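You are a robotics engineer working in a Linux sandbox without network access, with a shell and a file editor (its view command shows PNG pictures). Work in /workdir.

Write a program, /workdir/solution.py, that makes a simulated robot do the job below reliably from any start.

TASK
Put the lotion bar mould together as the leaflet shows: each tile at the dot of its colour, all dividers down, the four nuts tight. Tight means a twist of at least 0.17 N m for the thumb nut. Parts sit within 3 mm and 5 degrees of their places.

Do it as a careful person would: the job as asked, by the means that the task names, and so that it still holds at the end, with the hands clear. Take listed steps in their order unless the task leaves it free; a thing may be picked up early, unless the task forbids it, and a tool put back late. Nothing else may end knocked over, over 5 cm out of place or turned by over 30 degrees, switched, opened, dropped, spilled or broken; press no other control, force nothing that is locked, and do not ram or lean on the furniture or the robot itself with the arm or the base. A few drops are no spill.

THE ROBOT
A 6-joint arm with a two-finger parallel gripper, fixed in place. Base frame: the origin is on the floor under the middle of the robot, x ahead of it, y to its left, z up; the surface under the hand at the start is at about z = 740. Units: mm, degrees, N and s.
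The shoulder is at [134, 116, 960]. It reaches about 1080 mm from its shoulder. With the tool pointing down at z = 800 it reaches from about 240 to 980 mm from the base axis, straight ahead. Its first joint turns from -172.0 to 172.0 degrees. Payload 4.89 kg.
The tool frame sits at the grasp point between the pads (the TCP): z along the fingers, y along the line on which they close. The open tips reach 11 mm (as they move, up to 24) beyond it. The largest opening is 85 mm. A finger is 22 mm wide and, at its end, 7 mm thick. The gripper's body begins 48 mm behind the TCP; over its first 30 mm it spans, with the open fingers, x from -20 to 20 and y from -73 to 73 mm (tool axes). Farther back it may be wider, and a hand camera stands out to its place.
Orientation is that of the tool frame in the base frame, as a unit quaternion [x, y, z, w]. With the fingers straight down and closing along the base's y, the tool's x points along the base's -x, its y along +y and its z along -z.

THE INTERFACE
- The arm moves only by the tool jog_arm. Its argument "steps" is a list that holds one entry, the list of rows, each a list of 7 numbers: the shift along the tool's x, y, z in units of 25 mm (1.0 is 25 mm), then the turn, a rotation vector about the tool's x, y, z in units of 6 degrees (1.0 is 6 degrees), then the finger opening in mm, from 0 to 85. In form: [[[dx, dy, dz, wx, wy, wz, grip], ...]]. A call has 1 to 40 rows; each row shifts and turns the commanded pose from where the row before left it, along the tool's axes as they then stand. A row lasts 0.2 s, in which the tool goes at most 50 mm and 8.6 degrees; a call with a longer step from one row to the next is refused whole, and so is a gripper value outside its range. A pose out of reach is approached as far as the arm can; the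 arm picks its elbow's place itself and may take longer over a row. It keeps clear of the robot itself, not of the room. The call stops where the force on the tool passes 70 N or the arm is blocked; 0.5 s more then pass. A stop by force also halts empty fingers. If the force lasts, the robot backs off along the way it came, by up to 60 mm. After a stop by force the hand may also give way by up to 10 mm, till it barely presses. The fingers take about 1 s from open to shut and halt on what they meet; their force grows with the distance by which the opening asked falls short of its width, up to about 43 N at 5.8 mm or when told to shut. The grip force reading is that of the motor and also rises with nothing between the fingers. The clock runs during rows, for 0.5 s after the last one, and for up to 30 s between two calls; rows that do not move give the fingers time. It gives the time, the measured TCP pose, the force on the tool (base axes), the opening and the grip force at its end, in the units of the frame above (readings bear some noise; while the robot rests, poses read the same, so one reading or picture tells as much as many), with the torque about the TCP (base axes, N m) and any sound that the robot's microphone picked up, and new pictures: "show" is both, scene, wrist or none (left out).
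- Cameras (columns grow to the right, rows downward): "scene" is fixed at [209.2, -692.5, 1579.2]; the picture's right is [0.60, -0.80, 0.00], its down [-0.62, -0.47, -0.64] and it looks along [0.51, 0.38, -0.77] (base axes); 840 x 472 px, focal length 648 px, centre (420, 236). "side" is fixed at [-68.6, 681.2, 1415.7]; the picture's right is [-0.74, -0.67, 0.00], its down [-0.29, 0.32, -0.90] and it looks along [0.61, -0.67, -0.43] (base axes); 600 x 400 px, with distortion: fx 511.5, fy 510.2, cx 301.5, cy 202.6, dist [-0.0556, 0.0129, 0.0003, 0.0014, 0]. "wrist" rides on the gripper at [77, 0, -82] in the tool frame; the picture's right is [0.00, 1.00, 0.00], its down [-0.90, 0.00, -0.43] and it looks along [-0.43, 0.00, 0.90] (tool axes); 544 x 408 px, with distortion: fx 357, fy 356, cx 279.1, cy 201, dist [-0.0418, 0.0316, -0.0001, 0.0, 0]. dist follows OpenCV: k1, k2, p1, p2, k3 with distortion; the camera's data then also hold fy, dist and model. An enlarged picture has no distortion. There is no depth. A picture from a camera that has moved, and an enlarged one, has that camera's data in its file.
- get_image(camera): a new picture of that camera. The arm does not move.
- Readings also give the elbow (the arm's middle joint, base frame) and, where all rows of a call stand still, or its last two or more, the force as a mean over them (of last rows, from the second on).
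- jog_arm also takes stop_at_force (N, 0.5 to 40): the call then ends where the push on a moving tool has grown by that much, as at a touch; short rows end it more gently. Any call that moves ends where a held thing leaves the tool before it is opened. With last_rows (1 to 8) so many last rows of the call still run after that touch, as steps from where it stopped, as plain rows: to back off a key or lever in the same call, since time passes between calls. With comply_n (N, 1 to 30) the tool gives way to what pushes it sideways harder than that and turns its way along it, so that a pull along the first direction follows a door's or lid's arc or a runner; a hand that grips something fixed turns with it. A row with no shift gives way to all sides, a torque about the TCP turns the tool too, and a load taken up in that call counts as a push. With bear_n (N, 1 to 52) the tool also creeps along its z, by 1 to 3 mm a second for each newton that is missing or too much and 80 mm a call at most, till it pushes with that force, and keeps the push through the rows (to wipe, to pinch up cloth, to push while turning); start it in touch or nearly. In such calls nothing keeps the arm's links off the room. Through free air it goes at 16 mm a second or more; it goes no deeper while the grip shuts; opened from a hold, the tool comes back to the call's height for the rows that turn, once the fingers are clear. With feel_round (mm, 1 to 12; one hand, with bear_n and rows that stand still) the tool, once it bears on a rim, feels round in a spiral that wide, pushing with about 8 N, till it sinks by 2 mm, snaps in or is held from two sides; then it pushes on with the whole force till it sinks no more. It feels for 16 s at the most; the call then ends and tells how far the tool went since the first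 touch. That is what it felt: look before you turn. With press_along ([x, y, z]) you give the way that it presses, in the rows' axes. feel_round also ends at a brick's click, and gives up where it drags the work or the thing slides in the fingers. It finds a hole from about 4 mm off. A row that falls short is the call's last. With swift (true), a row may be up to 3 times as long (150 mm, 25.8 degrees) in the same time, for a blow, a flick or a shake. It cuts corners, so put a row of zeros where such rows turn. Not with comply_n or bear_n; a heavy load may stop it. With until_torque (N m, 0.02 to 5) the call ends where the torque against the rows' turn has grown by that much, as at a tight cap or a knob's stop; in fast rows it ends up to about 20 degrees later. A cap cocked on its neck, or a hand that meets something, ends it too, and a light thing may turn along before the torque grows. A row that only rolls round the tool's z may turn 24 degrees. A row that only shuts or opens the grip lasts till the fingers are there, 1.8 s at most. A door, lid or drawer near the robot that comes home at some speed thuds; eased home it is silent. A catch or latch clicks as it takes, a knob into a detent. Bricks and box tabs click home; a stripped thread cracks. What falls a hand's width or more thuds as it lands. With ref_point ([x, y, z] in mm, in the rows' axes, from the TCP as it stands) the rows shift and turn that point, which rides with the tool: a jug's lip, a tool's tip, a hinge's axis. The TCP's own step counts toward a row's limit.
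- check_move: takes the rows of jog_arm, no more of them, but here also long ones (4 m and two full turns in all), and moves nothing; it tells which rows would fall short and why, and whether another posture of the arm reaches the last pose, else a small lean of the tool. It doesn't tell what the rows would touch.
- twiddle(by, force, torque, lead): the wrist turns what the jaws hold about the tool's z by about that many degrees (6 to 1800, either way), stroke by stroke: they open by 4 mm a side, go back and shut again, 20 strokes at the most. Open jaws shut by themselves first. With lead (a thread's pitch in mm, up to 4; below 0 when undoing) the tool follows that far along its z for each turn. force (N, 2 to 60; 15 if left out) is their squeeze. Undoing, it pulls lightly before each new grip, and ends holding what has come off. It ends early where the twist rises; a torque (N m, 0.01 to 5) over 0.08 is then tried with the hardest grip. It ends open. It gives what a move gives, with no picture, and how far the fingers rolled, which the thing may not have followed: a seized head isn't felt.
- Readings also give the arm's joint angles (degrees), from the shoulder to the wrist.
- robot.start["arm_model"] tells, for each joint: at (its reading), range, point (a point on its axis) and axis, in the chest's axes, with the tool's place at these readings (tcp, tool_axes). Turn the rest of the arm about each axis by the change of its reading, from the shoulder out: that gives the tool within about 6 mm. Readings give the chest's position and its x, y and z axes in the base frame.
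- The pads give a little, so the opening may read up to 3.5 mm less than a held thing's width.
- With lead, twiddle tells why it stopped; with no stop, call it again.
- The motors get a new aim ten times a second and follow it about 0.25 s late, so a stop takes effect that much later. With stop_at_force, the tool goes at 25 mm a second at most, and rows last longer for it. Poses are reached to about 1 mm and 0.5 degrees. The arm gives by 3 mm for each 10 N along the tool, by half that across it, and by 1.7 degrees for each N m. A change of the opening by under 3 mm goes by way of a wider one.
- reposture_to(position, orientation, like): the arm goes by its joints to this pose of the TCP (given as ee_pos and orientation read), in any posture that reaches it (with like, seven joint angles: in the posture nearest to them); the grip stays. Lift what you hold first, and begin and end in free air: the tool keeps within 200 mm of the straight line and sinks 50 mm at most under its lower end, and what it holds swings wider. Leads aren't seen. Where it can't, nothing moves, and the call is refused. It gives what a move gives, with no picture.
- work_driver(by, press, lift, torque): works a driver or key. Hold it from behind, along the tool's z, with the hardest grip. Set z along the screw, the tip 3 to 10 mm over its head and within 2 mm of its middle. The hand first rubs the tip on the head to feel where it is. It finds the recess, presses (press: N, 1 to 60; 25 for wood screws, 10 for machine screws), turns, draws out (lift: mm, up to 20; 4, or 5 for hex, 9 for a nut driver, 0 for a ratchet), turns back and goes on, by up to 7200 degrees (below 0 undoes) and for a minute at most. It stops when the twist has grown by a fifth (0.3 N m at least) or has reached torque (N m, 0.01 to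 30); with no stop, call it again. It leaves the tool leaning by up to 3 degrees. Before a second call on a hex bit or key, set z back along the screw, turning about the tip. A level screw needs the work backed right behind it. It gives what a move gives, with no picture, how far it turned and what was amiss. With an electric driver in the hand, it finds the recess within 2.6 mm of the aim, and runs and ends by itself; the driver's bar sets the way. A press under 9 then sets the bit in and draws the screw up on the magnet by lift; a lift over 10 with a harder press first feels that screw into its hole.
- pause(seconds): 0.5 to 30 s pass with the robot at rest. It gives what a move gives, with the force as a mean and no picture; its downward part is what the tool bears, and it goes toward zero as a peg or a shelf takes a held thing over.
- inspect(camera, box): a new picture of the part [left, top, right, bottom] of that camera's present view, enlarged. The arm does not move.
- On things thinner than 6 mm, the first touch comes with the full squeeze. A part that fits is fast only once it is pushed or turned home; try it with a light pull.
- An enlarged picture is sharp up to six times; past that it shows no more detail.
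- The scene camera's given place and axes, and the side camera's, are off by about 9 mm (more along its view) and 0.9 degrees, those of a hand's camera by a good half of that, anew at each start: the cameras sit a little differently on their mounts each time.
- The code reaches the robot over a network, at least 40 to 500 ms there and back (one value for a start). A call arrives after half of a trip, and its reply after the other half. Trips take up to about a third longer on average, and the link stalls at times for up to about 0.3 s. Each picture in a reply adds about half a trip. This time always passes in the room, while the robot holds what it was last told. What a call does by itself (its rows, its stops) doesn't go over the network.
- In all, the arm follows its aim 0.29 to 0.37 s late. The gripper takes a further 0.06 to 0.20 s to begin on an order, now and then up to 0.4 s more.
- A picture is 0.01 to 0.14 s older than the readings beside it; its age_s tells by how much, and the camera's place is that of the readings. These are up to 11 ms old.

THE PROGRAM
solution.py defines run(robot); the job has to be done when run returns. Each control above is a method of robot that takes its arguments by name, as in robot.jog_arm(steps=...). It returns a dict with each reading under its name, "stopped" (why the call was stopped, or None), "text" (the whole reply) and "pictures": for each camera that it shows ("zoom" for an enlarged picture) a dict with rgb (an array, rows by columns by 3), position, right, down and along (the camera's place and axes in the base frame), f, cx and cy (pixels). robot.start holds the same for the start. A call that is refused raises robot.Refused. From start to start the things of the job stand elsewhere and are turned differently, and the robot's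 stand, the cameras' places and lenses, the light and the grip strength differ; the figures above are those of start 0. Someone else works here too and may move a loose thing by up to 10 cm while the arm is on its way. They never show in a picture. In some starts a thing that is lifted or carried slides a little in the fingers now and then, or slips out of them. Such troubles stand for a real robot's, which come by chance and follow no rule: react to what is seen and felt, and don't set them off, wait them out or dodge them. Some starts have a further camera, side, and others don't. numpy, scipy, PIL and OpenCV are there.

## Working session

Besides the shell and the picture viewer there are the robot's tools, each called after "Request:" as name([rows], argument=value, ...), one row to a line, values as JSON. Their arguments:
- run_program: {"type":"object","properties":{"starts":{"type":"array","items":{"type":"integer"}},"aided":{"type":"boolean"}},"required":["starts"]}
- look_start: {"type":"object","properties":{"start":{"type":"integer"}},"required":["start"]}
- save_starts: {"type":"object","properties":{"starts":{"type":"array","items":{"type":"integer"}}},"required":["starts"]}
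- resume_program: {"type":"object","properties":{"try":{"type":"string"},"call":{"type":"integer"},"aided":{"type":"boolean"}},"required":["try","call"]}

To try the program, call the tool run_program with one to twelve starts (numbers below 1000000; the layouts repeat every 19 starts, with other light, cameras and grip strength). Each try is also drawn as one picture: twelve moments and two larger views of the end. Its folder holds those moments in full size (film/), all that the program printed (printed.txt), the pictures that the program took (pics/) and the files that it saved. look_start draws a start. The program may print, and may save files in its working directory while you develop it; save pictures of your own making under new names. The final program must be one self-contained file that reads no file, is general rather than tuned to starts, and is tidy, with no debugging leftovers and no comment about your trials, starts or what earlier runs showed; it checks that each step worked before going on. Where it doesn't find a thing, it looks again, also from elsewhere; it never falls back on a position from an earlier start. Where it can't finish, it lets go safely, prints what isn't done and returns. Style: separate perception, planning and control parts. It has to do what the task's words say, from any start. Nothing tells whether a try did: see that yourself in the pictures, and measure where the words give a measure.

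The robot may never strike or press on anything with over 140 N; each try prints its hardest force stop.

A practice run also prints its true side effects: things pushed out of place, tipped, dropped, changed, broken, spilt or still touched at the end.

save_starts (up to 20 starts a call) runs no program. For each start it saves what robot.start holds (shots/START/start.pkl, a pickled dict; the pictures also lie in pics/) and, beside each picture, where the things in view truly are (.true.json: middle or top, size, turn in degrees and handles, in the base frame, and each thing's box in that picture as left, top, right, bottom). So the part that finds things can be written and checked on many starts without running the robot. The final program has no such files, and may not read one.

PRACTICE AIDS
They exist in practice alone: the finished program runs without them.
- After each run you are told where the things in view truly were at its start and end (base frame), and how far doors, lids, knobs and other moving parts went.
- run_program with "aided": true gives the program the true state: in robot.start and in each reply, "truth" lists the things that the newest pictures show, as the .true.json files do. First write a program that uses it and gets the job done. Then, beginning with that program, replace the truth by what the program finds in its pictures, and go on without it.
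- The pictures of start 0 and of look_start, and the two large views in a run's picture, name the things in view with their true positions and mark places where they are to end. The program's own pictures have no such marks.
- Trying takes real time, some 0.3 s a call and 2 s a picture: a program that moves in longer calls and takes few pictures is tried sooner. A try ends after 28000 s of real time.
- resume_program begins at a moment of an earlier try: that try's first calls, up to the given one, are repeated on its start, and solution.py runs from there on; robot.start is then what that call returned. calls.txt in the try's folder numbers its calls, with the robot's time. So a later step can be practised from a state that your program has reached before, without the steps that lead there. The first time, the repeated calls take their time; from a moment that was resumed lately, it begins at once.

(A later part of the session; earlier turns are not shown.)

```bash
cd /workdir/dev; sed -n 410,475p /workdir/runs/018_start76/calls.txt | cut -c1-220; cat src/d_planning.py
```

```text
410 837.0 s jog_arm
411 837.1 s inspect
412 838.2 s check_move
413 842.0 s jog_arm
414 842.1 s inspect
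415 842.3 s check_move
416 846.3 s jog_arm
417 846.4 s inspect
418 850.0 s check_move
419 853.2 s jog_arm
420 853.3 s inspect
421 854.8 s jog_arm
422 857.4 s jog_arm
423 858.9 s jog_arm
424 860.5 s jog_arm
425 860.9 s check_move
426 867.9 s jog_arm
427 868.0 s inspect
428 870.3 s jog_arm
429 871.6 s jog_arm
430 876.6 s jog_arm
431 877.9 s jog_arm
432 880.9 s jog_arm
433 881.0 s check_move
434 883.8 s jog_arm
435 883.9 s inspect
436 884.1 s check_move
437 887.9 s jog_arm
438 888.0 s inspect
439 888.9 s check_move
440 892.9 s jog_arm
441 893.0 s inspect
442 893.2 s check_move
443 897.2 s jog_arm
444 897.3 s inspect
445 899.3 s check_move
446 902.3 s jog_arm
447 902.4 s inspect
448 904.1 s jog_arm
449 906.7 s jog_arm
450 908.4 s jog_arm
451 910.0 s jog_arm
452 910.3 s check_move
453 917.9 s jog_arm
454 918.0 s inspect
455 920.1 s jog_arm
456 921.5 s jog_arm
457 926.2 s jog_arm
458 927.8 s jog_arm
459 930.8 s jog_arm
460 931.0 s check_move
461 933.4 s jog_arm
462 933.5 s inspect
463 933.7 s check_move
464 937.7 s jog_arm
465 937.8 s inspect
466 938.7 s check_move
467 942.5 s jog_arm
468 942.6 s inspect
469 942.8 s check_move
470 946.8 s jog_arm
471 946.9 s inspect
472 948.6 s check_move
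473 952.6 s jog_arm
474 952.7 s inspect
475 953.0 s check_move


# ======================================================================================================
# Planning
# ======================================================================================================

@dataclass(eq=False)
class Seat:
    """Where a part belongs, in the mould's frame, and the part that has been put there."""
    name: str
    kind: Kind
    colour: str
    frame: np.ndarray
    part: Part = None


def leaflet_steps(colours):
    """The seats in the leaflet's order, given the colours of the dots."""
    tiles = [Seat(f'{colour} tile', TILE, colour, shift(0, dot[1], 5.2) @ turn(Z, 90))
             for colour, dot in zip(colours, DOTS)]
    walls = [Seat(f'{name} wall', WALL, 'brown', shift(side * WALL_OFFSET, 0, 16.25) @ turn(Z, side * 90))
             for name, side in (('far', 1), ('near', -1))]
    dividers = [Seat(f'divider {number + 1}', DIVIDER, 'white', shift(0, y, 23.2)) for number, y in enumerate(GROOVES)]
    nuts = [Seat(f'nut {number + 1}', NUT, 'yellow', shift(*stud, 45.2)) for number, stud in enumerate(STUDS)]
    return tiles + walls + dividers + nuts


class Kinematics:
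    """The arm's joint angles and links for given tool poses, in the posture that it starts in."""
    LOW = np.array([-150, -85, 14, -55, 32, -163])
    HIGH = np.array([150, 100, 155, 260, 148, 163])

    def __init__(self, start):
        model = start['arm_model']
        points, tcp = (np.add(model[name], start['chest position']) for name in ('point', 'tcp'))
        across, along = unit(model['axis'][1]), unit(model['axis'][6])
        self.base, self.hand = points[0] * [1, 1, 0], (tcp - points[5]) @ along
        centre = tcp - self.hand * along
        plane = np.array([points[1], points[3], points[4], centre]) - self.base
        self.offset, plane = plane[3] @ across, plane @ np.array([np.cross(across, Z), Z]).T
        self.shoulder = plane[0]
        self.upper, self.fore, self.link = np.linalg.norm(np.diff(plane, axis=0), axis=1)

    def solve(self, tools):
        """The joint angles, and the places of the elbow and of the three wrist joints."""
        along = tools[..., :3, 2]
        centre = tools[..., :3, 3] - self.hand * along
        x, y = np.moveaxis(centre - self.base, -1, 0)[:2]
        swivel = np.arctan2(y, x) - np.arcsin(np.minimum(self.offset / np.hypot(x, y), 1))
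        ahead = np.stack([np.cos(swivel), np.sin(swivel), 0 * swivel], -1)
        across = np.cross(Z, ahead)
        out = unit(np.cross(along, across))
        corner = centre - self.link * out
        reach, rise = np.sum((corner - self.base) * ahead, -1) - self.shoulder[0], corner[..., 2] - self.shoulder[1]
        cosine = (reach ** 2 + rise ** 2 - self.upper ** 2 - self.fore ** 2) / (2 * self.upper * self.fore)
        bend = np.arccos(np.clip(cosine, -1, 1))
        lift = np.arctan2(reach, rise) - np.arctan2(self.fore * np.sin(bend), self.upper + self.fore * np.cos(bend))
        pitch = lift + bend + np.arctan2(out[..., 2], np.sum(out * ahead, -1))
        roll = np.arctan2(np.sum(out * tools[..., :3, 1], -1), -np.sum(out * tools[..., :3, 0], -1))
        joints = np.degrees(np.stack([swivel, lift, bend, pitch, np.arccos(np.sum(along * across, -1)), roll], -1))
        elbow = (self.base + ahead * (self.shoulder[0] + self.upper * np.sin(lift))[..., None]
                 + Z * (self.shoulder[1] + self.upper * np.cos(lift))[..., None])
        return joints, (elbow, corner - self.offset * across, corner, centre)

    def strain(self, tools, joints=slice(6)):
        """How near the joints are to their limits: 0 well within them, above 1 beyond them."""
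        angles = self.solve(tools)[0]
        return (1 - np.minimum(angles - self.LOW, self.HIGH - angles) / 30)[..., joints].max(-1).clip(0)

    def interpolate(self, start, goal):
        """Poses along the straight line between two, on which the last joint keeps within its range."""
        rolls = self.solve(np.array([start, goal]))[0][:, 5]
        tilt = rotation_vector(swing(start[:3, 2], goal[:3, 2]))
        count = int(max(difference(start, goal)[0] / 43, np.linalg.norm(tilt) / 5, abs(rolls[1] - rolls[0]) / 14)) + 1
        poses = []
        for share in np.arange(1, count) / count:
            tool = pose((turn(tilt, share) @ start)[:3, :3], between(start, goal, share)[:3, 3])
            poses.append(tool @ turn(Z, np.interp(share, (0, 1), rolls) - self.solve(tool)[0][5]))
        return poses + [goal]


class Piece:
    """A solid at its place, maybe swept along a line, and the distance that it has to keep from others."""

    def __init__(self, solid, frame=pose(), margin=0.0, sweep=None):
        self.corners, self.directions = apply(frame, solid.corners), frame[:3, :3].T
        if sweep is not None:
            self.corners = np.vstack([self.corners, self.corners + sweep])
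            self.directions = np.vstack([self.directions, sweep])
        self.normals, self.margin = solid.planes[:, :3] @ frame[:3, :3].T, margin
        self.bounds = np.array([self.corners.min(0) - margin, self.corners.max(0) + margin])

    def gap(self, other):
        """The widest slab that parts two pieces, less their margins."""
        directions = np.vstack([self.directions, other.directions])
        first, second = (directions[index] for index in np.triu_indices(len(directions), 1))
        crossed = first[:, [1, 2, 0]] * second[:, [2, 0, 1]] - first[:, [2, 0, 1]] * second[:, [1, 2, 0]]
        axes = unit(np.vstack([self.normals, other.normals, crossed[np.abs(crossed).max(1) > 1e-6]])).T
        own, theirs = self.corners @ axes, other.corners @ axes
        return np.maximum(own.min(0) - theirs.max(0), theirs.min(0) - own.max(0)).max() - self.margin - other.margin


class Room:
    """The obstacles that the scene holds, but for one part."""

    def __init__(self, scene=None, part=None, pieces=(), berth=10.0):
        self.pieces = [*pieces]
        if scene:
            table = scene.table
            self.pieces += [Piece(solid, margin=-1.0) for solid in [TABLE_TOP, *table.mats]]
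            self.pieces += [Piece(solid, margin=berth) for solid in table.leaflets + table.fences]
            self.pieces += [Piece(solid, scene.mould) for solid in [PLATE, *FITTINGS]]
            self.pieces += [Piece(solid, rack) for rack in scene.racks for solid in RACK]
            self.pieces += [Piece(other.kind.shape.hull, other.frame) for other in scene.parts if other is not part]
        self.bounds = np.array([piece.bounds for piece in self.pieces]).reshape(-1, 2, 3)

    def admits(self, pieces):
        """Whether all these pieces keep clear of the obstacles."""
        for piece in pieces:
            near = np.all((self.bounds[:, 0] < piece.bounds[1]) & (self.bounds[:, 1] > piece.bounds[0]), 1)
            if any(piece.gap(self.pieces[index]) < 0 for index in np.nonzero(near)[0]):
                return False
        return True

    def blocks(self, points, margin):
        """For each row of points, whether one of them comes too near to an obstacle."""
        blocked = np.zeros(points.shape[:-1], bool)
        low, high = points.min((0, 1), initial=np.inf), points.max((0, 1), initial=-np.inf)
        for index in np.nonzero(np.all((self.bounds[:, 0] < high) & (self.bounds[:, 1] > low), 1))[0]:
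            piece = self.pieces[index]
            reaches = (piece.corners @ piece.normals.T).max(0) + piece.margin + margin
            blocked |= (points @ piece.normals.T < reaches).all(-1)
        return blocked.any(-1)


@dataclass(eq=False)
class Hold:
    """A part in the fingers: its pose in the tool's frame, and its width between the pads."""
    part: Part
    frame: np.ndarray
    width: float

    def tool_for(self, frame):
        """The tool pose that brings the part to a given pose."""
        return frame @ inverse(self.frame)

    def fits(self):
        """Whether the part is clear of the hand, but for where the pads hold it."""
        pads = [Piece(solid, margin=-0.8) for solid in finger_solids(round(self.width))[::3]]
        part = Room(pieces=[Piece(solid, self.frame) for solid in self.part.kind.shape.solids])
        return part.admits(pads + [Piece(solid, margin=3) for solid in HAND])


@dataclass
class Transfer:
    """How to take a part, and where it is to go."""
    hold: Hold
    opening: float
    goal: np.ndarray


@functools.lru_cache(maxsize=None)
def grasps(shape, *grips):
    """Every way to use some grips: the tool's pose in the part's frame, the width, and what speaks against it."""
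    found = []
    for each in grips:
        extent = shape.corners @ each.axis
        middle = shift(*each.axis * (extent.min() + extent.max()) / 2)
        for side, roll in itertools.product((1, -1), range(0, 360, 15)):
            rotation = swing(Y, side * each.axis) @ turn(Y, roll)
            across, along = (each.faces @ rotation[:3, [0, 2]]).T
            for offset in np.array([0, 3, -3, 6, -6, 10, -10, 16, -16, 24, -24, 35, -35, 50, -50]):
                depths = np.sort(along[np.abs(across - offset) <= 11])
                for tip in depths[0] + np.arange(3, 29, 1.0) if len(depths) else []:
                    share = np.searchsorted(depths, tip + 0.01) / each.ample
                    if share > 0.4:
                        cost = 1 - min(share, 1) + 0.003 * (tip - depths[0]) + 0.006 * abs(offset) + each.drawback
                        tool = middle @ rotation @ shift(offset, 0, tip - tip_reach(each.width))
                        found.append((tool, each.width, cost))
                    if share > 1.25:
                        break
    return tuple(np.array(column) for column in zip(*found))


class Planner:
    """Finds poses and paths that the arm can take without touching anything."""
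    APPROACH = 50.0
    LIFT = 80.0
    STEEPEST = 56.0
    SAG = 12.0              # how far a part may slide down between the fingers on its way
    GAPS = (9, 6, 3.5, 2)   # how far each finger stands off a part as it comes to it
    RELEASE = (3.0,)        # how far each finger opens to let go

    def __init__(self, kinematics, scene=None):
        self.kinematics, self.scene = kinematics, scene

    def body(self, tool, opening, sweep=None, spare=0.0):
        """The pieces of the hand and of the arm behind it."""
        pieces = [Piece(solid, tool, spare + (4 if index % 3 == 2 else 1.4), sweep)
                  for index, solid in enumerate(finger_solids(round(opening)))]
        pieces += [Piece(solid, tool, spare + 5, sweep) for solid in HAND]
        for start, end in itertools.pairwise(self.kinematics.solve(tool)[1]):
            stretch = np.diag([1, 1, np.linalg.norm(end - start) + 100, 1])
            pieces.append(Piece(LINK, shift(*(start + end) / 2) @ swing(Z, end - start) @ stretch, spare + 12, sweep))
        return pieces

    def free(self, room, tool, opening, sweep=None, spare=0.0):
        """Whether the arm can take a pose, and go on along a straight sweep, with some room to spare."""
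        ends = np.array([tool, tool if sweep is None else shift(*sweep) @ tool])
        return self.kinematics.strain(ends).max() <= 1 and room.admits(self.body(tool, opening, sweep, spare))

    def raised(self, tool, height):
        """A pose brought up to a height, or as near to that as the arm reaches."""
        tools = np.array([shift(0, 0, lift) @ tool for lift in np.linspace(0, max(height - tool[2, 3], 0), 12)])
        return tools[max(np.nonzero(self.kinematics.strain(tools, slice(5)) <= 1.1)[0], default=-1)]

    def vias(self, start, goal, hold):
        """Lists of poses to go by, each with the gain in height that it is worth.

        A nut is carried round the mould rather than over it, since it would be hard to get out again.
        """
        hubs = [unit((start[:3, 3] + goal[:3, 3]) * [1, 1, 0]) * radius for radius in (620, 480)]
        choices = [(0, [])] + [(40, [pose(start[:3, :3], hub), pose(goal[:3, :3], hub)]) for hub in hubs]
        choices += [(40, [shift(*hub) @ downward(heading(hub))]) for hub in hubs]
        line = apply(inverse(self.scene.mould), np.linspace(start[:3, 3], goal[:3, 3], 40)) if hold else None
        if hold and hold.part.kind is NUT and CAVITY.distance(line[0]) > 0 > CAVITY.distance(line).min():
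            corners = [apply(self.scene.mould, (-120, np.clip(2 * y, -190, 190), 0)) for y in line[[0, -1], 1]]
            choices.append((-150, [pose(goal[:3, :3], corner) for corner in corners]))
        return choices

    def routes(self, start, goal, opening, hold=None):
        """Paths that go up, across as low as is safe, and down. Each is a list of legs, which are lists of poses."""
        room = Room(self.scene, hold and hold.part, berth=0.0)

        def passable(tool, sweep=None, spare=8.0):
            load = [Piece(hold.part.kind.shape.hull, shift(0, 0, -sag) @ tool @ hold.frame, spare + 1, sweep)
                    for sag in ((0, self.SAG) if hold else ())]
            return (self.kinematics.strain(tool, slice(5)) <= 1.1
                    and room.admits(self.body(tool, opening, sweep, spare) + load))

        heights = min(start[2, 3], goal[2, 3]) + np.cumsum(np.arange(0, 90, 8))
        for height, (_, vias) in sorted(itertools.product(heights, self.vias(start, goal, hold)),
                                        key=lambda choice: choice[0] + choice[1][0]):
            stops = [self.raised(stop, height) for stop in (start, *vias, goal)]
            descent = stops[-1][:3, 3] - goal[:3, 3]
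            if not (passable(stops[0]) and passable(stops[-1]) and passable(goal, descent, 0.0)):
                continue
            legs = [self.kinematics.interpolate(*pair) for pair in itertools.pairwise(stops)]
            if all(passable(tool, (before - tool)[:3, 3]) for before, tool in itertools.pairwise(sum(legs, stops[:1]))):
                yield [stops[:1], *legs, [goal]]

    def viewpoints(self, place, distance, yaw=0.0):
        """Tool poses from which the hand camera sees a place well, the steepest views first."""
        room, bearing = Room(self.scene), heading(place)
        for pitch, aside in sorted(itertools.product((15, 0, -15, -30), (0, 40, -40, 80, -80)),
                                   key=lambda view: abs(view[1]) / 3 - view[0]):
            tool = looking_at(place, distance, bearing + yaw + aside, pitch)
            if np.linalg.norm(apply(tool, -250 * Z)[:2]) > 240 and self.free(room, tool, 85, spare=15):
                yield tool

    def stereo(self, place, distance, yaw=0.0):
        """Two tool poses that see a place from different sides."""
        tools = list(self.viewpoints(place, distance, yaw))
        if not tools:
            raise NoWay('there is no room to look at a part')
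        sights = [apply(tool, CAMERA[:3, 3]) - place for tool in tools]
        merits = [min(angle(sight, sights[0]), 36) - 0.3 * number for number, sight in enumerate(sights)]
        return [tools[int(np.argmax(merits))], tools[0]]

    def handy(self, tools, widths, floor):
        """The cost of each tool pose, infinite where it is too steep, too low, too cramped or out of reach."""
        lean = np.degrees(np.arccos(np.clip(-tools[:, 2, 2], -1, 1)))
        tips = tools[:, 2, 3] + tools[:, 2, 2] * tip_reach(widths)
        height = tips - 11 * np.abs(tools[:, 2, 0]) - (widths / 2 + 7) * np.abs(tools[:, 2, 1]) - floor
        costs = np.full(len(tools), np.inf)
        fair = (lean < self.STEEPEST) & (np.abs(tools[:, 2, 1]) < 0.55) & (height > 0.45)
        tools, table = tools[fair], self.scene.table
        joints, links = self.kinematics.solve(tools)
        links = np.array([*links, tools[:, :3, 3] - 100 * tools[:, :3, 2]])
        room = np.min([solid.distance(links).min(0) for solid in table.leaflets + table.fences], 0)
        strain = np.maximum(self.kinematics.strain(tools), self.kinematics.strain(shift(0, 0, self.LIFT) @ tools))
        drawbacks = (0.1 * strain ** 2 + lean[fair] / 200 + np.abs(joints[:, 5]) / 9000
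                     + 0.2 * ramp(room, 110, 60) + 0.4 * (height[fair] < 1.6))
        costs[fair] = np.where((strain > 1) | (room < 60), np.inf, drawbacks)
        return costs

    def pick_costs(self, room, part, tools, widths):
        """Like `handy`, with a quick test that rules out most of the poses in which the fingers have no room."""
        costs = self.handy(tools, widths, part.kind.shape.bottom(part.frame))
        fair = np.nonzero(costs < np.inf)[0]
        openings = np.minimum(widths[fair] + 2 * self.GAPS[-1], 85)[:, None]
        x, side, y, z = np.array([(x, side, y, z) for x in (-11, 0, 11) for side in (-1, 1)
                                  for y, z in ((0, 0), (7, 0), (13.5, 6), (13.5, 22), (13.5, 38))]).T
        points = np.stack(np.broadcast_arrays(x, side * (openings / 2 + y), tip_reach(openings) - z), -1)
        points = points @ tools[fair, :3, :3].swapaxes(1, 2) + tools[fair, None, :3, 3]
        costs[fair[room.blocks(points, 0.9)]] = np.inf
        return costs

    def opening_for(self, room, hold, tool, gaps):
        """The widest of some openings with which the fingers can come to a part or leave it; None if none does."""
        back = -self.APPROACH * tool[:3, 2]
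        if self.free(room, tool, hold.width, self.LIFT * Z):
            for opening in np.minimum(hold.width + 2 * np.array(gaps), 85):
                if self.free(room, tool, opening, back):
                    return opening
        return None

    def transfers(self, part, goals, grips=None, tries=2500):
        """Ways to take a part and bring it to one of some poses, the best first."""
        kind, room = part.kind, Room(self.scene, part)
        frames, widths, costs = grasps(kind.shape, *grips or kind.grips)
        twins = kind.symmetries if kind is NUT else SAME
        goals = [goal @ twin for goal in goals for twin in kind.symmetries[::6 if kind is NUT else 1]]
        picks = np.array([costs + self.pick_costs(room, part, part.frame @ twin @ frames, widths) for twin in twins])
        fair = np.nonzero(picks.min(0) < np.inf)[0]
        places = [self.handy(goal @ frames[fair], widths[fair], kind.shape.bottom(goal)) for goal in goals]
        totals = picks[:, None, fair] + np.array(places)
        openings, order = {}, np.argsort(totals, None)[:np.isfinite(totals).sum()]
        for twin, goal, index in zip(*np.unravel_index(order[:40 * tries], totals.shape)):
            if len(openings) > tries:
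                return
            if not openings.get((twin, index), True):
                continue
            hold = Hold(part, inverse(twins[twin] @ frames[fair[index]]), widths[fair[index]])
            if (twin, index) not in openings:
                tool = hold.tool_for(part.frame)
                openings[twin, index] = hold.fits() and self.opening_for(room, hold, tool, self.GAPS)
            frame = goals[goal] @ inverse(twins[twin])
            if not openings[twin, index]:
                continue
            if self.opening_for(room, hold, hold.tool_for(frame), self.RELEASE):
                yield Transfer(hold, openings[twin, index], frame)
            else:
                tries -= 1

    def clearings(self, part, up):
        """For some places on the bare table, the handiest first, the poses in which a part has room all round."""
        table, shape = self.scene.table, part.kind.shape
        room = Room(pieces=Room(self.scene, part).pieces[1:])
        places, used = table.cells[::10, ::10].reshape(-1, 3), []
        places = places[table.outline.distance(places) < -90]
        handiest = unit(self.scene.mould[:3, 3] * [1, 1, 0]) * 520
        for place in places[np.argsort(np.linalg.norm(places - handiest, axis=1))]:
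            if any(np.linalg.norm(place - other) < 90 for other in used):
                continue
            goals = [rest_on(shape, turn(Z, yaw) @ swing(up, Z), *place) for yaw in range(0, 360, 30)]
            goals = [goal for goal in goals if room.admits([Piece(shape.hull, goal, 65)])
                     and table.outline.distance(apply(goal, shape.corners)).max() < -50]
            if goals:
                used.append(place)
                yield goals

    def set_downs(self, hold):
        """Poses on the bare table in which a part can be let go as it is held."""
        kind, room = hold.part.kind, Room(self.scene, hold.part)
        for up, _ in kind.rests:
            for goals in itertools.islice(self.clearings(hold.part, up), 3):
                goals = [goal @ twin for goal in goals for twin in kind.symmetries]
                tools = np.array([hold.tool_for(goal) for goal in goals])
                costs = self.handy(tools, np.full(len(tools), hold.width), TABLE_HEIGHT)
                yield from (goals[index] for index in np.argsort(costs)[:np.isfinite(costs).sum()]
                            if self.opening_for(room, hold, tools[index], self.RELEASE))

    def removals(self, part, grips=None):
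        """Ways to take a part to the bare table, lying as it does."""
        for goals in itertools.islice(self.clearings(part, part.kind.rest_of(part.frame)[2]), 3):
            yield from self.transfers(part, goals, grips)

    def neighbours(self, part):
        """The loose parts that may be in the way of taking one, the nearest first."""
        piece = Piece(part.kind.shape.hull, part.frame)
        gaps = {other: piece.gap(Piece(other.kind.shape.hull, other.frame))
                for other in self.scene.loose() if other is not part}
        return sorted((other for other in gaps if gaps[other] < 28), key=gaps.get)

    def drags(self, part):
        """Ways to slide a hemmed-in part to a roomier place with a finger tip on its top: tool poses and shifts."""
        hull, room, lifted = part.kind.shape.hull, Room(self.scene, part), shift(0, 0, 2) @ part.frame
        corners = apply(part.frame, hull.corners)
        top = corners[corners[:, 2] > corners[:, 2].max() - 1.5].mean(0)
        around = [piece for piece in room.pieces if piece.bounds[1, 2] > corners[:, 2].min() + 3
                  and piece.gap(Piece(hull, lifted)) < 60]

        def crowding(step):
            return sum(np.exp(-Piece(hull, shift(*step) @ lifted).gap(piece) / 10) for piece in around)

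        square, before = heading(self.scene.mould[:3, 0]), crowding(np.zeros(3))
        steps = [apply(turn(Z, square + yaw), length * X)
                 for yaw in range(0, 360, 30) for length in (3, 6, 9, 12, 16, 25, 40)]
        tools = np.array([shift(*top + tip_reach(0) * Z) @ downward(square + yaw) @ shift(x, y, 0)
                          for x, y in sorted(itertools.product((0, -4, 4), repeat=2), key=np.linalg.norm)
                          for yaw in range(0, 360, 30)])
        for step in itertools.takewhile(lambda step: crowding(step) < before - 0.01, sorted(steps, key=crowding)):
            if room.admits([Piece(hull, lifted, -1.5, step)]):
                yield from ((tool, step) for tool in tools if self.free(room, tool, 0, step)
                            and all(self.free(room, end, 0, self.LIFT * Z) for end in (tool, shift(*step) @ tool)))

    def detours(self, part, seat, most):
        """Ways to set a part down, at most so many quarter turns from upright, from where it can be taken further."""
        for up, turns in part.kind.rests:
            for goals in itertools.islice(self.clearings(part, up), 4 if turns <= most else 0):
                found = list(itertools.islice(self.transfers(part, goals), 4))
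                if not found:
                    break
                yield from (transfer for transfer in found if self.leads_on(part, transfer.goal, seat, turns))

    def leads_on(self, part, frame, seat, turns):
        """Whether a part could be brought nearer to its seat from some pose."""
        before, part.frame = part.frame, frame
        try:
            return any(self.transfers(part, [seat])) or turns > 0 and any(self.detours(part, seat, turns - 1))
        finally:
            part.frame = before


def looking_at(place, distance, yaw, pitch, above=0.1):
    """The tool pose that shows a place to the hand camera, a little above the picture's middle and the fingers."""
    tool = downward(yaw, pitch)
    camera = tool @ CAMERA
    return shift(*place - camera[:3, 3] - distance * unit(camera[:3, 2] - above * camera[:3, 1])) @ tool
```

```bash
cd /workdir/dev; export OMP_NUM_THREADS=1; head -5 /workdir/runs/018_start76/calls.txt; wc -l /workdir/runs/018_start76/calls.txt; ls /workdir/runs/018_start76/pics | grep png | awk -F_ '{printf "%s ",$1}'; echo; grep -n inspect /workdir/runs/018_start76/calls.txt | awk '{printf "%s ",$1}' | sed 's/[0-9]*://g'
```

```text
1 0.1 s check_move
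2 2.7 s jog_arm
3 2.8 s inspect
4 3.5 s check_move
5 7.4 s jog_arm
606 /workdir/runs/018_start76/calls.txt
000 000 000 003 007 010 014 017 021 024 028 031 035 039 042 046 049 053 057 061 071 081 084 088 091 095 103 113 116 119 123 127 135 144 147 151 154 158 166 174 178 181 184 187 195 206 209 213 216 219 222 226 233 247 250 253 256 259 267 281 284 287 290 294 297 300 307 317 320 323 327 330 337 346 349 352 355 358 366 379 382 385 388 391 394 398 408 411 414 417 421 428 435 437 452 455 458 461 465 472 480 483 486 490 493 500 508 511 514 518 521 524 527 534 548 551 554 557 561 569 585 588 591 594 597 604 618 621 624 627 630 637 651 654 657 660 
3 6 9 12 15 18 21 24 27 30 33 36 39 42 45 48 51 59 67 70 73 76 79 86 94 97 100 103 106 113 121 124 127 130 133 140 148 151 154 157 160 167 177 180 183 186 189 192 195 202 214 217 220 223 226 233 246 249 252 255 258 261 264 271 280 283 286 289 292 299 307 310 313 316 319 326 338 341 344 347 350 353 356 366 369 372 375 378 385 392 394 408 411 414 417 420 427 435 438 441 444 447 454 462 465 468 471 474 477 480 487 499 502 505 508 511 519 533 536 539 542 545 552 564 567 570 573 576 583 595 598 601 604 
```

```bash
cd /workdir/dev; export OMP_NUM_THREADS=1; python3 - <<'E'
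import glob,os
d='/workdir/runs/018_start76'
p=sorted(int(os.path.basename(n).split('_')[0]) for n in glob.glob(d+'/pics/*zoom.png'))
L=open(d+'/calls.txt').read().split('\n')
c=[int(l.split()[0]) for l in L if 'inspect' in l]
print(list(zip(p,c))[78:95])
E
sed -n 367,412p /workdir/runs/018_start76/calls.txt | tr '\n' ';'
```

```text
[(385, 344), (388, 347), (391, 350), (394, 353), (398, 356), (408, 366), (411, 369), (414, 372), (417, 375), (421, 378), (428, 385), (435, 392), (437, 394), (452, 408), (455, 411), (458, 414), (461, 417)]
367 739.5 s check_move;368 742.9 s jog_arm;369 743.0 s inspect;370 745.1 s check_move;371 749.9 s jog_arm;372 750.0 s inspect;373 750.2 s check_move;374 755.0 s jog_arm;375 755.1 s inspect;376 761.2 s check_move;377 764.4 s jog_arm;378 764.5 s inspect;379 766.0 s jog_arm;380 768.6 s jog_arm;381 770.2 s jog_arm;382 771.7 s jog_arm;383 772.1 s check_move;384 778.3 s jog_arm;385 778.4 s inspect;386 780.3 s jog_arm;387 781.8 s jog_arm;388 795.0 s jog_arm;389 796.5 s jog_arm;390 799.3 s jog_arm;391 801.1 s jog_arm;392 801.2 s inspect;393 803.5 s jog_arm;394 803.6 s inspect;395 806.1 s jog_arm;396 807.5 s jog_arm;397 808.8 s jog_arm;398 810.2 s jog_arm;399 812.1 s jog_arm;400 819.9 s jog_arm;401 821.4 s jog_arm;402 824.2 s jog_arm;403 825.4 s jog_arm;404 826.8 s jog_arm;405 829.8 s jog_arm;406 829.9 s check_move;407 832.7 s jog_arm;408 832.8 s inspect;409 833.0 s check_move;410 837.0 s jog_arm;411 837.1 s inspect;412 838.2 s check_move;
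```

```bash
cd /workdir/runs; ls | tail -50 | tr '\n' ' '; echo; grep -h "in hand slid" 01[567]_*/printed.txt | awk '{print}' | python3 -c "
import sys,re
for l in sys.stdin:
    v=[float(x) for x in re.findall(r'-?\d+\.?\d*',l)]
    if len(v)==7 and (max(map(abs,v[:3]))>1.8 or abs(v[4])>2.5): print(l.strip())
"; echo; grep -c "feel_round" 01[567]_*/printed.txt | tr '\n' ' '
```

```text
013_start24 014_start39 015_start40 015_start41 015_start42 015_start43 015_start44 015_start46 015_start50 015_start52 015_start53 015_start54 015_start55 015_start56 016_start1 016_start10 016_start14 016_start16 016_start2 016_start3 016_start4 016_start5 016_start6 016_start7 016_start8 016_start9 017_start57 017_start58 017_start59 017_start60 017_start61 017_start62 017_start63 017_start64 017_start65 017_start66 017_start67 017_start68 018_start69 018_start70 018_start71 018_start72 018_start73 018_start74 018_start75 018_start76 018_start77 018_start78 018_start79 018_start80 

015_start40/printed.txt:0 015_start41/printed.txt:0 015_start42/printed.txt:0 015_start43/printed.txt:0 015_start44/printed.txt:0 015_start46/printed.txt:0 015_start50/printed.txt:0 015_start52/printed.txt:0 015_start53/printed.txt:0 015_start54/printed.txt:0 015_start55/printed.txt:0 015_start56/printed.txt:0 016_start1/printed.txt:0 016_start10/printed.txt:0 016_start14/printed.txt:0 016_start16/printed.txt:0 016_start2/printed.txt:0 016_start3/printed.txt:0 016_start4/printed.txt:0 016_start5/printed.txt:0 016_start6/printed.txt:0 016_start7/printed.txt:0 016_start8/printed.txt:0 016_start9/printed.txt:0 017_start57/printed.txt:0 017_start58/printed.txt:0 017_start59/printed.txt:0 017_start60/printed.txt:0 017_start61/printed.txt:0 017_start62/printed.txt:0 017_start63/printed.txt:0 017_start64/printed.txt:0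 017_start65/printed.txt:0 017_start66/printed.txt:0 017_start67/printed.txt:0 017_start68/printed.txt:0 
```

```bash
cd /workdir/dev; cat rs.py dbg.py chaos.py; cat src/c1_view.py | sed -n 1,110p
```

```text
"""rebuild the scene of a run at a picture"""
from vh import *
KINDS={k.name:k for k in (TILE,WALL,DIVIDER,NUT)}
def survey_of(d):
    names=sorted(glob.glob(d+'/p[0-9]*.json'))
    first=next(i for i,n in enumerate(names) if 'mould' in json.load(open(n)))
    j=json.load(open(names[first+8]))
    views=[View(pic(n[:-5]),np.array(j['mount']),j['white'],85) for n in names[first-6:first]]
    return views,np.array(j['mould']),j['colours']
_T={}
def scene_at(d,p):
    d='/workdir/runs/'+d
    if d not in _T:
        views,mould,colours=survey_of(d); _T[d]=Table(views,mould)
    j=json.load(open(d+'/'+p+'.json'))
    s=Scene(_T[d],np.array(j['mould']),j['colours']); s.racks=[np.array(r) for r in j['racks']]
    s.parts=[Part(KINDS[k],c,np.array(f),se) for k,c,f,se in j['parts']]
    return s
def views_at(d,*ps): return [load('/workdir/runs/'+d+'/'+p)[1] for p in ps]


import json, pickle, time, traceback
np.set_printoptions(precision=2, suppress=True, linewidth=250, legacy='1.25')
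_N = [0]
def log(*a):
    with open('log.txt', 'a') as f: print(*a, file=f)
def keep(picture, scout):
    _N[0] += 1; name = 'p%03d' % _N[0]
    cv2.imwrite(name + '.png', np.ascontiguousarray(picture['rgb'][:, :, ::-1]))
    d = {k: (v.tolist() if hasattr(v, 'tolist') else v) for k, v in picture.items() if k != 'rgb'}
    s = scout.scene
    d.update(w=scout.arm.width, mount=scout.mount.tolist(), white=list(map(float, scout.white)))
    if s: d.update(mould=s.mould.tolist(), colours=s.colours, racks=[r.tolist() for r in s.racks], parts=[(p.kind.name, p.colour, p.frame.tolist(), bool(p.seated)) for p in s.parts])
    d['truth'] = _T[0]
    json.dump(d, open(name + '.json', 'w')); log('   ', name, 'bias', scout.arm.bias.round(2))
_run = run
def run(robot):
    t = time.time()
    try: _run(robot)
    except Exception: log(traceback.format_exc()); print(traceback.format_exc()[-700:])
    log('wall time', round(time.time() - t), 'cpu', round(time.process_time()))
VERBOSE = False
_T = [None]
_call = Arm.call
def call(self, name, **a):
    r = _call(self, name, **a)
    if name == 'inspect': _T[0] = json.loads(json.dumps(r.get('truth'), default=lambda o: o.tolist()))
    return r
Arm.call = call

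_rng = np.random.default_rng()
_P = {'tile': 0.4, 'wall': 0.5, 'divider': 0.4, 'nut': 0.4}
_seen, _armed = set(), [False]
_carry, _move, _fill = Assembler.carry, Arm.move, Assembler.fill
def fill_(self, seat):
    _armed[0] = seat.name not in _seen and _rng.random() < _P[seat.kind.name]
    _seen.add(seat.name)
    _fill(self, seat)
def move(self, poses, step=45.0):
    if step != 23.0 or not _armed[0]:
        return _move(self, poses, step)
    _armed[0] = False
    path = []
    for first, second in itertools.pairwise([self.aim, *poses]):
        count = int(difference(first, second)[0] / 23) + 1
        path += [between(first, second, share) for share in np.arange(1, count + 1) / count]
    far = [k for k, p in enumerate(path) if np.linalg.norm(p[:2, 3] - path[0][:2, 3]) > 15]
    k = int(_rng.integers(far[0] if far else 0, len(path)))
    tilt = _rng.uniform(0, 25) * (_rng.random() < 0.5) * (abs(self.width - 20) > 2)
    end = shift(0, 0, tilt * 0.8) @ path[k]
    end = pose((turn(apply(turn(Z, _rng.uniform(0, 360)), X), tilt) @ end)[:3, :3], end[:3, 3])
    self.jog(path[:k + 1] + [end], 23.0)
    log('CHAOS drop at', self.tool[:3, 3].round(), 'tilt', round(tilt))
    self.set_grip(min(self.width + 8, 85.0))
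    self.set_grip(0.0)
    raise Trouble('chaos')
Assembler.fill, Arm.move = fill_, move


# ======================================================================================================
# Perception
# ======================================================================================================

class View:
    """An undistorted picture of the hand camera. `mount` is the camera's true pose on the tool."""

    def __init__(self, picture, mount=CAMERA, white=(1, 1, 1), opening=85.0):
        axes = np.column_stack([picture['right'], picture['down'], picture['along']])
        self.tool = pose(Rotation.from_matrix(axes).as_matrix(), picture['position']) @ inverse(CAMERA)
        self.focal = picture['f']
        self.centre = np.array([picture['cx'], picture['cy']]) - 0.5
        self.raw = np.asarray(picture['rgb'], np.float32) / 255
        self.size = np.array(self.raw.shape[1::-1])
        self.opening = opening
        self.adjust(mount, white)

    def adjust(self, mount, white):
        """Take over a calibration of the camera's mount and of its colour cast."""
        self.camera = self.tool @ mount
        self.eye = self.camera[:3, 3]
        self.rgb = cv2.GaussianBlur(self.raw, (0, 0), 0.7) / np.float32(white)
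        self.hue, self.saturation, self.value = cv2.split(cv2.cvtColor(self.rgb, cv2.COLOR_RGB2HSV))
        self.maps = {}

    def project(self, points, camera=None):
        camera = self.camera if camera is None else camera
        local = (points - camera[:3, 3]) @ camera[:3, :3]
        return local[..., :2] / np.maximum(local[..., 2:], 1.0) * self.focal + self.centre

    def rays(self, pixels):
        flat = (np.asarray(pixels, float) - self.centre) / self.focal
        return np.concatenate([flat, np.ones(flat.shape[:-1] + (1,))], -1) @ self.camera[:3, :3].T

    def on_level(self, pixels, height):
        """The points at some height that show at given pixels."""
        rays = self.rays(pixels)
        return self.eye + rays * (height - self.eye[2]) / np.minimum(rays[..., 2:], -1e-3)

    def scale(self, point):
        """Pixels per mm at a point."""
        return self.focal / max(apply(inverse(self.camera), point)[2], 1.0)

    def contains(self, pixels, border=2):
        return np.all((pixels >= border) & (pixels <= self.size - 1 - border), -1)

    def sample(self, image, pixels):
        grid = np.asarray(pixels, np.float32).reshape(-1, max(pixels.shape[-2], 1), 2)
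        values = cv2.remap(image, grid, None, cv2.INTER_LINEAR, borderMode=cv2.BORDER_REPLICATE)
        return values.reshape(pixels.shape[:-1] + image.shape[2:])

    def likeness(self, colour):
        """How well each pixel fits a named colour, from 0 to 1."""
        if colour not in self.maps:
            self.maps[colour] = colour_likeness(colour, self.hue, self.saturation, self.value)
        return self.maps[colour]

    def mask(self, colour):
        return self.likeness(colour) > 0.5

    def pixels_for(self, length):
        """How many pixels a length on the table takes up in the picture's middle."""
        return int(np.clip(length * self.scale(self.on_level(self.centre, TABLE_HEIGHT)), 1, 200))

    def closing(self, image, length):
        """An image with its dark patches of up to some length filled in."""
        return cv2.morphologyEx(image, cv2.MORPH_CLOSE, np.ones((self.pixels_for(length) | 1,) * 2))

    def dim(self):
        """The pixels that are darker than those around them."""
        smooth = cv2.GaussianBlur(self.raw[..., 1], (0, 0), 1.5)
        return smooth < 0.87 * self.closing(smooth, 60)

    def fingers(self):
        """The fingers as a screen: their solids, their pose and a margin."""
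        return finger_solids(round(self.opening)), self.tool, 0.6

    def cover(self, solids, frame, grow=0):
        """The pixels that some solids take up, grown by so many pixels."""
        mask = np.zeros(self.raw.shape[:2], np.uint8)
        for solid in solids:
            corners = apply(frame, solid.corners)
            if apply(inverse(self.camera), corners)[:, 2].max() > 20:
                fill(mask, self.project(corners))
        return cv2.dilate(mask, np.ones((2 * grow + 1,) * 2)) > 0

    def clear(self):
        """The pixels that the fingers leave free."""
        return ~self.cover(*self.fingers()[:2], grow=5)

    def sees(self, points):
        """Whether each point lies in the picture and not behind the fingers."""
        pixels = self.project(points)
        return self.contains(pixels) & (self.sample(self.clear.astype(np.float32), pixels) > 0.5)


def fill(image, pixels, value=1):
    """Paint the convex hull of some pixels."""
    cv2.fillConvexPoly(image, cv2.convexHull(np.int32(np.clip(pixels, -8000, 8000) * 16)), value, shift=4)


def ramp(values, zero, one):
    """0 at one value, 1 at another, and linear in between."""
    return np.clip((values - zero) / (one - zero), 0, 1)
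```

```bash
cd /workdir/runs; ls 017_start57 | head -8; cat 01[567]_*/log.txt | grep "in hand slid" | python3 -c "
import sys,re
for l in sys.stdin:
    v=[float(x) for x in re.findall(r'-?\d+\.?\d*',l)]
    if len(v)==7 and (max(map(abs,v[:3]))>1.8 or abs(v[4])>2.5): print(l.strip())
"; echo; grep -c "feel_round" 01[567]_*/log.txt | grep -v ':0' | tr '\n' ' '; for f in 01[567]_*/log.txt; do awk -v f=$f '/^==/{n=$0} /feel_round/{print f,n}' $f; done
```

```text
calls.txt
film
film.png
log.txt
p001.json
p001.png
p002.json
p002.png
in hand slid [ 2.22 -0.01 -2.  ] [-0.11  3.27 -0.03] 0.83
in hand slid [-0.21 -0.1   4.62] [ 0.01  2.82 -0.04] 0.95
in hand slid [ 1.9  -0.2  -1.84] [ 0.04  2.19 -0.13] 0.93
in hand slid [-1.93  0.15  0.41] [ 0.13 -0.92  0.15] 0.83
in hand slid [2.72 0.24 0.49] [0.07 3.69 0.13] 0.87
in hand slid [1.49 0.02 1.24] [-0.07  2.72  0.06] 0.85
in hand slid [ 1.52  0.24 -2.  ] [0.01 1.83 0.15] 0.84
in hand slid [ 1.87  0.24 -1.9 ] [-0.    2.1   0.15] 0.85
in hand slid [1.95 0.25 0.41] [-0.01  2.67  0.15] 0.83
in hand slid [ 0.83 -0.15  1.32] [-0.08  2.94  0.07] 0.89
in hand slid [ 0.09 -0.01  1.98] [-0.05  1.91  0.09] 0.87
in hand slid [-3.22  0.3  -0.14] [0.08 2.17 0.21] 0.58
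in hand slid [-3.47 -0.09 -1.  ] [-0.02  1.09  0.12] 0.62
in hand slid [ 0.95  0.03 -2.2 ] [ 0.    0.28 -0.03] 0.61
in hand slid [ 1.97  0.26 -2.33] [0.09 2.96 0.09] 0.79
in hand slid [ 0.03 -0.01 -1.12] [ 0.07 -3.55 -0.03] 0.71
in hand slid [-5.14  0.01 -0.61] [ -0.1  -17.22   0.08] 0.93
in hand slid [ 1.67  0.27 -1.83] [0.07 1.95 0.13] 0.88
in hand slid [ 2.38  0.27 -2.19] [0.05 2.7  0.12] 0.81
in hand slid [ 1.86  0.27 -1.84] [0.03 2.62 0.15] 0.86
in hand slid [-0.27  0.06  3.39] [ 0.02  0.   -0.02] 0.95
in hand slid [-1.25 -0.01  4.83] [ 0.03 -0.57  0.05] 0.9
in hand slid [3.08 0.05 9.23] [-0.11 -2.04  0.02] 0.75
in hand slid [-2.91  0.37  7.05] [-0.16 -1.48  0.11] 0.64
in hand slid [ 2.66 -0.06 -0.28] [ 0.09 -2.62  0.04] 0.86
in hand slid [-6.84  0.2  -0.27] [ 0.04 -9.67  0.07] 0.77
in hand slid [ 3.35 -0.1   2.59] [-0.04  3.64 -0.02] 0.89
in hand slid [-1.03  0.02 -1.17] [ 0.05 -2.65  0.07] 0.79
in hand slid [-0.41 -0.06  3.58] [ 0.04 -0.24 -0.05] 0.88
in hand slid [ 1.87  0.09 -1.53] [-0.24  1.77 -0.06] 0.9
in hand slid [1.84 0.04 3.85] [0.15 3.58 0.07] 0.78
in hand slid [-0.46 -0.13 -0.97] [ 0.06 -3.28  0.03] 0.82
in hand slid [-0.15  0.05  0.28] [ 0.02 -3.87  0.01] 0.83
in hand slid [-0.18  0.11  0.43] [ 0.02 -4.46  0.01] 0.76
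in hand slid [ 0.03 -0.25 -0.16] [-0.15 -7.49  0.24] 0.83
in hand slid [ 0.74 -0.37  2.48] [ 0.07  1.76 -0.22] 0.53
in hand slid [3.7  0.02 2.05] [ 0.02 -2.36 -0.02] 0.54
in hand slid [-3.07 -0.06 -0.24] [-0.02 -3.16 -0.02] 0.57
in hand slid [-2.01  0.14  2.9 ] [ 0.02 -1.93 -0.02] 0.82
in hand slid [ 0.53 -0.08  1.35] [ 0.03  2.97 -0.04] 0.6
in hand slid [-2.38  0.02  1.87] [0.01 0.05 0.05] 0.67
in hand slid [1.57 0.58 2.35] [0.17 8.14 0.24] 0.86
in hand slid [-2.78 -0.54  1.08] [ -0.12 -13.24   0.08] 0.87
in hand slid [ 0.22 -0.02  2.44] [-0.08 -0.39  0.16] 0.91
in hand slid [-0.17  0.01  3.64] [-0.07 -0.59  0.18] 0.9
in hand slid [-1.54  0.1  -5.84] [  0.01 -24.89  -0.05] 0.96
in hand slid [-1.2   0.04  1.88] [ 0.   -3.02 -0.04] 0.83
in hand slid [-1.06  0.14  2.23] [-0.09 -0.42  0.1 ] 0.88
in hand slid [-0.02 -0.2   3.45] [ 0.02  4.91 -0.02] 0.89

015_start40/log.txt:4 015_start41/log.txt:2 015_start42/log.txt:1 015_start43/log.txt:6 015_start44/log.txt:5 015_start46/log.txt:10 015_start50/log.txt:1 015_start52/log.txt:6 015_start53/log.txt:3 015_start54/log.txt:2 015_start55/log.txt:5 015_start56/log.txt:1 016_start1/log.txt:12 016_start10/log.txt:12 016_start16/log.txt:3 016_start2/log.txt:3 016_start3/log.txt:18 016_start4/log.txt:12 016_start5/log.txt:12 016_start6/log.txt:6 016_start8/log.txt:2 016_start9/log.txt:2 017_start57/log.txt:2 017_start59/log.txt:3 017_start60/log.txt:1 017_start61/log.txt:2 017_start62/log.txt:1 017_start63/log.txt:1 017_start64/log.txt:3 017_start65/log.txt:1 017_start66/log.txt:3 017_start67/log.txt:2 017_start68/log.txt:2 015_start40/log.txt == far wall 0
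015_start40/log.txt == near wall 0
015_start40/log.txt == nut 1 0
015_start40/log.txt == nut 3 0
015_start41/log.txt == far wall 0
015_start41/log.txt == nut 3 0
015_start42/log.txt == far wall 0
015_start43/log.txt == near wall 1
015_start43/log.txt == divider 1 0
015_start43/log.txt == divider 1 0
015_start43/log.txt == divider 1 0
015_start43/log.txt == divider 5 0
015_start43/log.txt == divider 5 0
015_start44/log.txt == blue tile 0
015_start44/log.txt == far wall 0
015_start44/log.txt == near wall 0
015_start44/log.txt == divider 1 0
015_start44/log.txt == divider 5 0
015_start46/log.txt == yellow tile 0
015_start46/log.txt == far wall 0
015_start46/log.txt == near wall 0
015_start46/log.txt == near wall 0
015_start46/log.txt == near wall 0
015_start46/log.txt == near wall 2
015_start46/log.txt == divider 2 0
015_start46/log.txt == divider 2 0
015_start46/log.txt == divider 2 0
015_start46/log.txt == divider 2 1
015_start50/log.txt == near wall 0
015_start52/log.txt == divider 3 0
015_start52/log.txt == divider 3 0
015_start52/log.txt == divider 3 0
015_start52/log.txt == divider 4 1
015_start52/log.txt == divider 4 1
015_start52/log.txt == divider 4 1
015_start53/log.txt == divider 2 0
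015_start53/log.txt == divider 2 0
015_start53/log.txt == divider 2 0
015_start54/log.txt == near wall 0
015_start54/log.txt == nut 3 0
015_start55/log.txt == far wall 0
015_start55/log.txt == near wall 0
015_start55/log.txt == divider 5 0
015_start55/log.txt == divider 5 0
015_start55/log.txt == divider 5 0
015_start56/log.txt == far wall 0
016_start1/log.txt == fitting the green tile 1
016_start1/log.txt == fitting the green tile 1
016_start1/log.txt == fitting the green tile 2
016_start1/log.txt == fitting the green tile 2
016_start1/log.txt == fitting the green tile 3
016_start1/log.txt == fitting the green tile 3
016_start1/log.txt == fitting the green tile 4
016_start1/log.txt == fitting the green tile 4
016_start1/log.txt == fitting the green tile 5
016_start1/log.txt == fitting the green tile 5
016_start1/log.txt == fitting the green tile 6
016_start1/log.txt == fitting the green tile 6
016_start10/log.txt == fitting the yellow tile 1
016_start10/log.txt == fitting the yellow tile 1
016_start10/log.txt == fitting the yellow tile 2
016_start10/log.txt == fitting the yellow tile 2
016_start10/log.txt == fitting the yellow tile 3
016_start10/log.txt == fitting the yellow tile 3
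016_start10/log.txt == fitting the yellow tile 4
016_start10/log.txt == fitting the yellow tile 4
016_start10/log.txt == fitting the yellow tile 5
016_start10/log.txt == fitting the yellow tile 5
016_start10/log.txt == fitting the yellow tile 6
016_start10/log.txt == fitting the yellow tile 6
016_start16/log.txt == fitting the near wall 1
016_start16/log.txt == fitting the near wall 1
016_start16/log.txt == fitting the near wall 3
016_start2/log.txt == fitting the far wall 0
016_start2/log.txt == fitting the near wall 0
016_start2/log.txt == fitting the nut 1 1
016_start3/log.txt == fitting the far wall 0
016_start3/log.txt == fitting the near wall 1
016_start3/log.txt == fitting the near wall 2
016_start3/log.txt == fitting the near wall 2
016_start3/log.txt == fitting the near wall 3
016_start3/log.txt == fitting the near wall 4
016_start3/log.txt == fitting the far wall 1
016_start3/log.txt == fitting the far wall 1
016_start3/log.txt == fitting the far wall 2
016_start3/log.txt == fitting the far wall 2
016_start3/log.txt == fitting the far wall 3
016_start3/log.txt == fitting the far wall 3
016_start3/log.txt == fitting the far wall 4
016_start3/log.txt == fitting the far wall 4
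016_start3/log.txt == fitting the far wall 5
016_start3/log.txt == fitting the far wall 5
016_start3/log.txt == fitting the far wall 6
016_start3/log.txt == fitting the far wall 6
016_start4/log.txt == fitting the yellow tile 1
016_start4/log.txt == fitting the yellow tile 1
016_start4/log.txt == fitting the yellow tile 2
016_start4/log.txt == fitting the yellow tile 2
016_start4/log.txt == fitting the yellow tile 3
016_start4/log.txt == fitting the yellow tile 3
016_start4/log.txt == fitting the yellow tile 4
016_start4/log.txt == fitting the yellow tile 4
016_start4/log.txt == fitting the yellow tile 5
016_start4/log.txt == fitting the yellow tile 5
016_start4/log.txt == fitting the yellow tile 6
016_start4/log.txt == fitting the yellow tile 6
016_start5/log.txt == fitting the yellow tile 1
016_start5/log.txt == fitting the yellow tile 1
016_start5/log.txt == fitting the yellow tile 2
016_start5/log.txt == fitting the yellow tile 2
016_start5/log.txt == fitting the yellow tile 3
016_start5/log.txt == fitting the yellow tile 3
016_start5/log.txt == fitting the yellow tile 4
016_start5/log.txt == fitting the yellow tile 4
016_start5/log.txt == fitting the yellow tile 5
016_start5/log.txt == fitting the yellow tile 5
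016_start5/log.txt == fitting the yellow tile 6
016_start5/log.txt == fitting the yellow tile 6
016_start6/log.txt == fitting the purple tile 2
016_start6/log.txt == fitting the purple tile 2
016_start6/log.txt == fitting the purple tile 3
016_start6/log.txt == fitting the purple tile 3
016_start6/log.txt == fitting the purple tile 6
016_start6/log.txt == fitting the purple tile 6
016_start8/log.txt == fitting the purple tile 1
016_start8/log.txt == fitting the purple tile 1
016_start9/log.txt == fitting the far wall 0
016_start9/log.txt == fitting the nut 3 1
017_start57/log.txt == fitting the near wall 0
017_start57/log.txt == fitting the nut 2 0
017_start59/log.txt == fitting the far wall 0
017_start59/log.txt == fitting the near wall 0
017_start59/log.txt == fitting the nut 3 0
017_start60/log.txt == fitting the far wall 0
017_start61/log.txt == fitting the far wall 0
017_start61/log.txt == fitting the near wall 0
017_start62/log.txt == fitting the near wall 0
017_start63/log.txt == fitting the far wall 0
017_start64/log.txt == fitting the far wall 0
017_start64/log.txt == fitting the near wall 0
017_start64/log.txt == fitting the nut 3 0
017_start65/log.txt == fitting the far wall 0
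017_start66/log.txt == fitting the far wall 0
017_start66/log.txt == fitting the near wall 0
017_start66/log.txt == fitting the nut 3 0
017_start67/log.txt == fitting the nut 1 1
017_start67/log.txt == fitting the nut 3 0
017_start68/log.txt == fitting the far wall 0
017_start68/log.txt == fitting the near wall 0
```

```bash
cd /workdir/dev; export OMP_NUM_THREADS=1; grep -A22 "fitting the divider 4 0" /workdir/runs/017_start57/log.txt | cut -c1-200; sed -n 1,60p vh.py; grep -h "pick .* w 5.0" /workdir/runs/017_*/log.txt | sed 's/.* w 5.0//; s/to .*//' | sort | uniq -c | sort -rn | head -20
```

```text
== fitting the divider 4 0
    jog 15 [574.   13.4 901.3] err [-0.8  1.1  2.9] 0.3 F [-0.6, -0.2, 0.0] w 85.2 t 736.6   
    p079 bias [ 1.06 -0.87  0.03]
    jog 16 [689.5  16.1 922.1] err [ 0.1 -1.1 -2.5] 0.2 F [0.8, 0.9, 0.1] w 85.2 t 741.4   
    p080 bias [ 0.58 -0.58 -0.55]
  review False white [648.8  30.1 772.2] None None
  review True white [656.9  15.4 772.2] None None
    jog 30 [ 832.8 -471.4  901.3] err [ 1.1  0.8 -0.3] 0.2 F [0.7, 1.4, 0.3] w 85.2 t 750.5   
    p081 bias [ 0.26 -1.01 -0.39]
    jog 20 [ 760.  -520.5  918.3] err [0.4 0.2 0.4] 0.2 F [-0.2, -0.3, -0.7] w 85.2 t 756.2   
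    p082 bias [ 0.98 -0.71 -0.28]
  review False white [ 798.7 -623.3  772.2] ('divider', array([ 798.2, -622.3,  772.2]), array([0., 0.])) 0.7
  review False white [ 798.4 -584.9  772.2] ('divider', array([ 798.4, -584.8,  772.2]), array([0., 0.])) 0.75
  review True white [ 798.5 -546.9  772.2] ('divider', array([ 798.5, -546.8,  772.2]), array([0., 0.])) 0.76
  pick [ 798.5 -546.8  772.2] w 5.0 23.0 [-6.6  0.  24.6] lean 15 to [ 684. -230.  771.]
    jog 12 [ 778.9 -546.8  845.1] err [-0.2 -0.8  2.2] 0.2 F [0.0, -0.3, 0.7] w 22.6 t 766.3   
    p083 bias [ 0.87 -0.65 -0.08]
  before [ 0.5  -0.08  0.01] [0.   0.   0.05] 0.85
    jog 4 [ 783.3 -546.9  830.6] err [ 0.4 -0.3  0.2] 0.3 F [0.0, -0.4, -1.2] w 22.6 t 768.5 {'stop_at_force': 8}  
    jog 9 [ 792.4 -546.9  796.8] err [ 0.   0.3 -1. ] 0.3 F [0.8, -0.2, -0.4] w 22.6 t 771.1 {'stop_at_force': 8}  
    jog 2 [ 792.4 -546.8  796.6] err [-0.1  0.1 -0.7] 0.3 F [0.3, -0.4, -0.5] w 4.7 t 772.8   
    jog 4 [ 792.3 -546.8  812.5] err [-0.6  0.9 -0.4] 0.3 F [0.8, -0.1, -0.3] w 4.7 t 774.6 {'stop_at_force': 6}  
    jog 27 [ 677.1 -229.9  845.7] err [  73.8 -203.3   44.4] 1.0 F [0.3, -0.3, -0.1] w 0.1 t 778.1  stopped in row 13: the held thing left the tool; the commanded pose is now the measured one 
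import sys
from lib import *
def load(path):
    j=pic(path); v=View(j,np.array(j['mount']),j['white'],j['w']); return j,v
if __name__=='__main__':
    ims=[]
    for a in sys.argv[2:]:
        j,v=load('/workdir/runs/'+a)
        im=(255*np.clip(v.raw[:,:,::-1],0,1)**0.8).astype(np.uint8)
        ims.append(label(im,a,640))
    while len(ims)%2: ims.append(ims[0]*0)
    cv2.imwrite(sys.argv[1],np.vstack([np.hstack(ims[i:i+2]) for i in range(0,len(ims),2)]))
     56  23.0 [-0.   0.  24.9] lean 0 
      7  23.0 [-6.6  0.  24.6] lean 15 
      7  23.0 [ 0.   0.  24.9] lean 0 
      1  23.0 [-10.3   0.   23.8] lean 30 
      1  23.0 [ 6.6  0.  24.6] lean 15 
      1  23.0 [ 3.   0.  24.9] lean 0 
```

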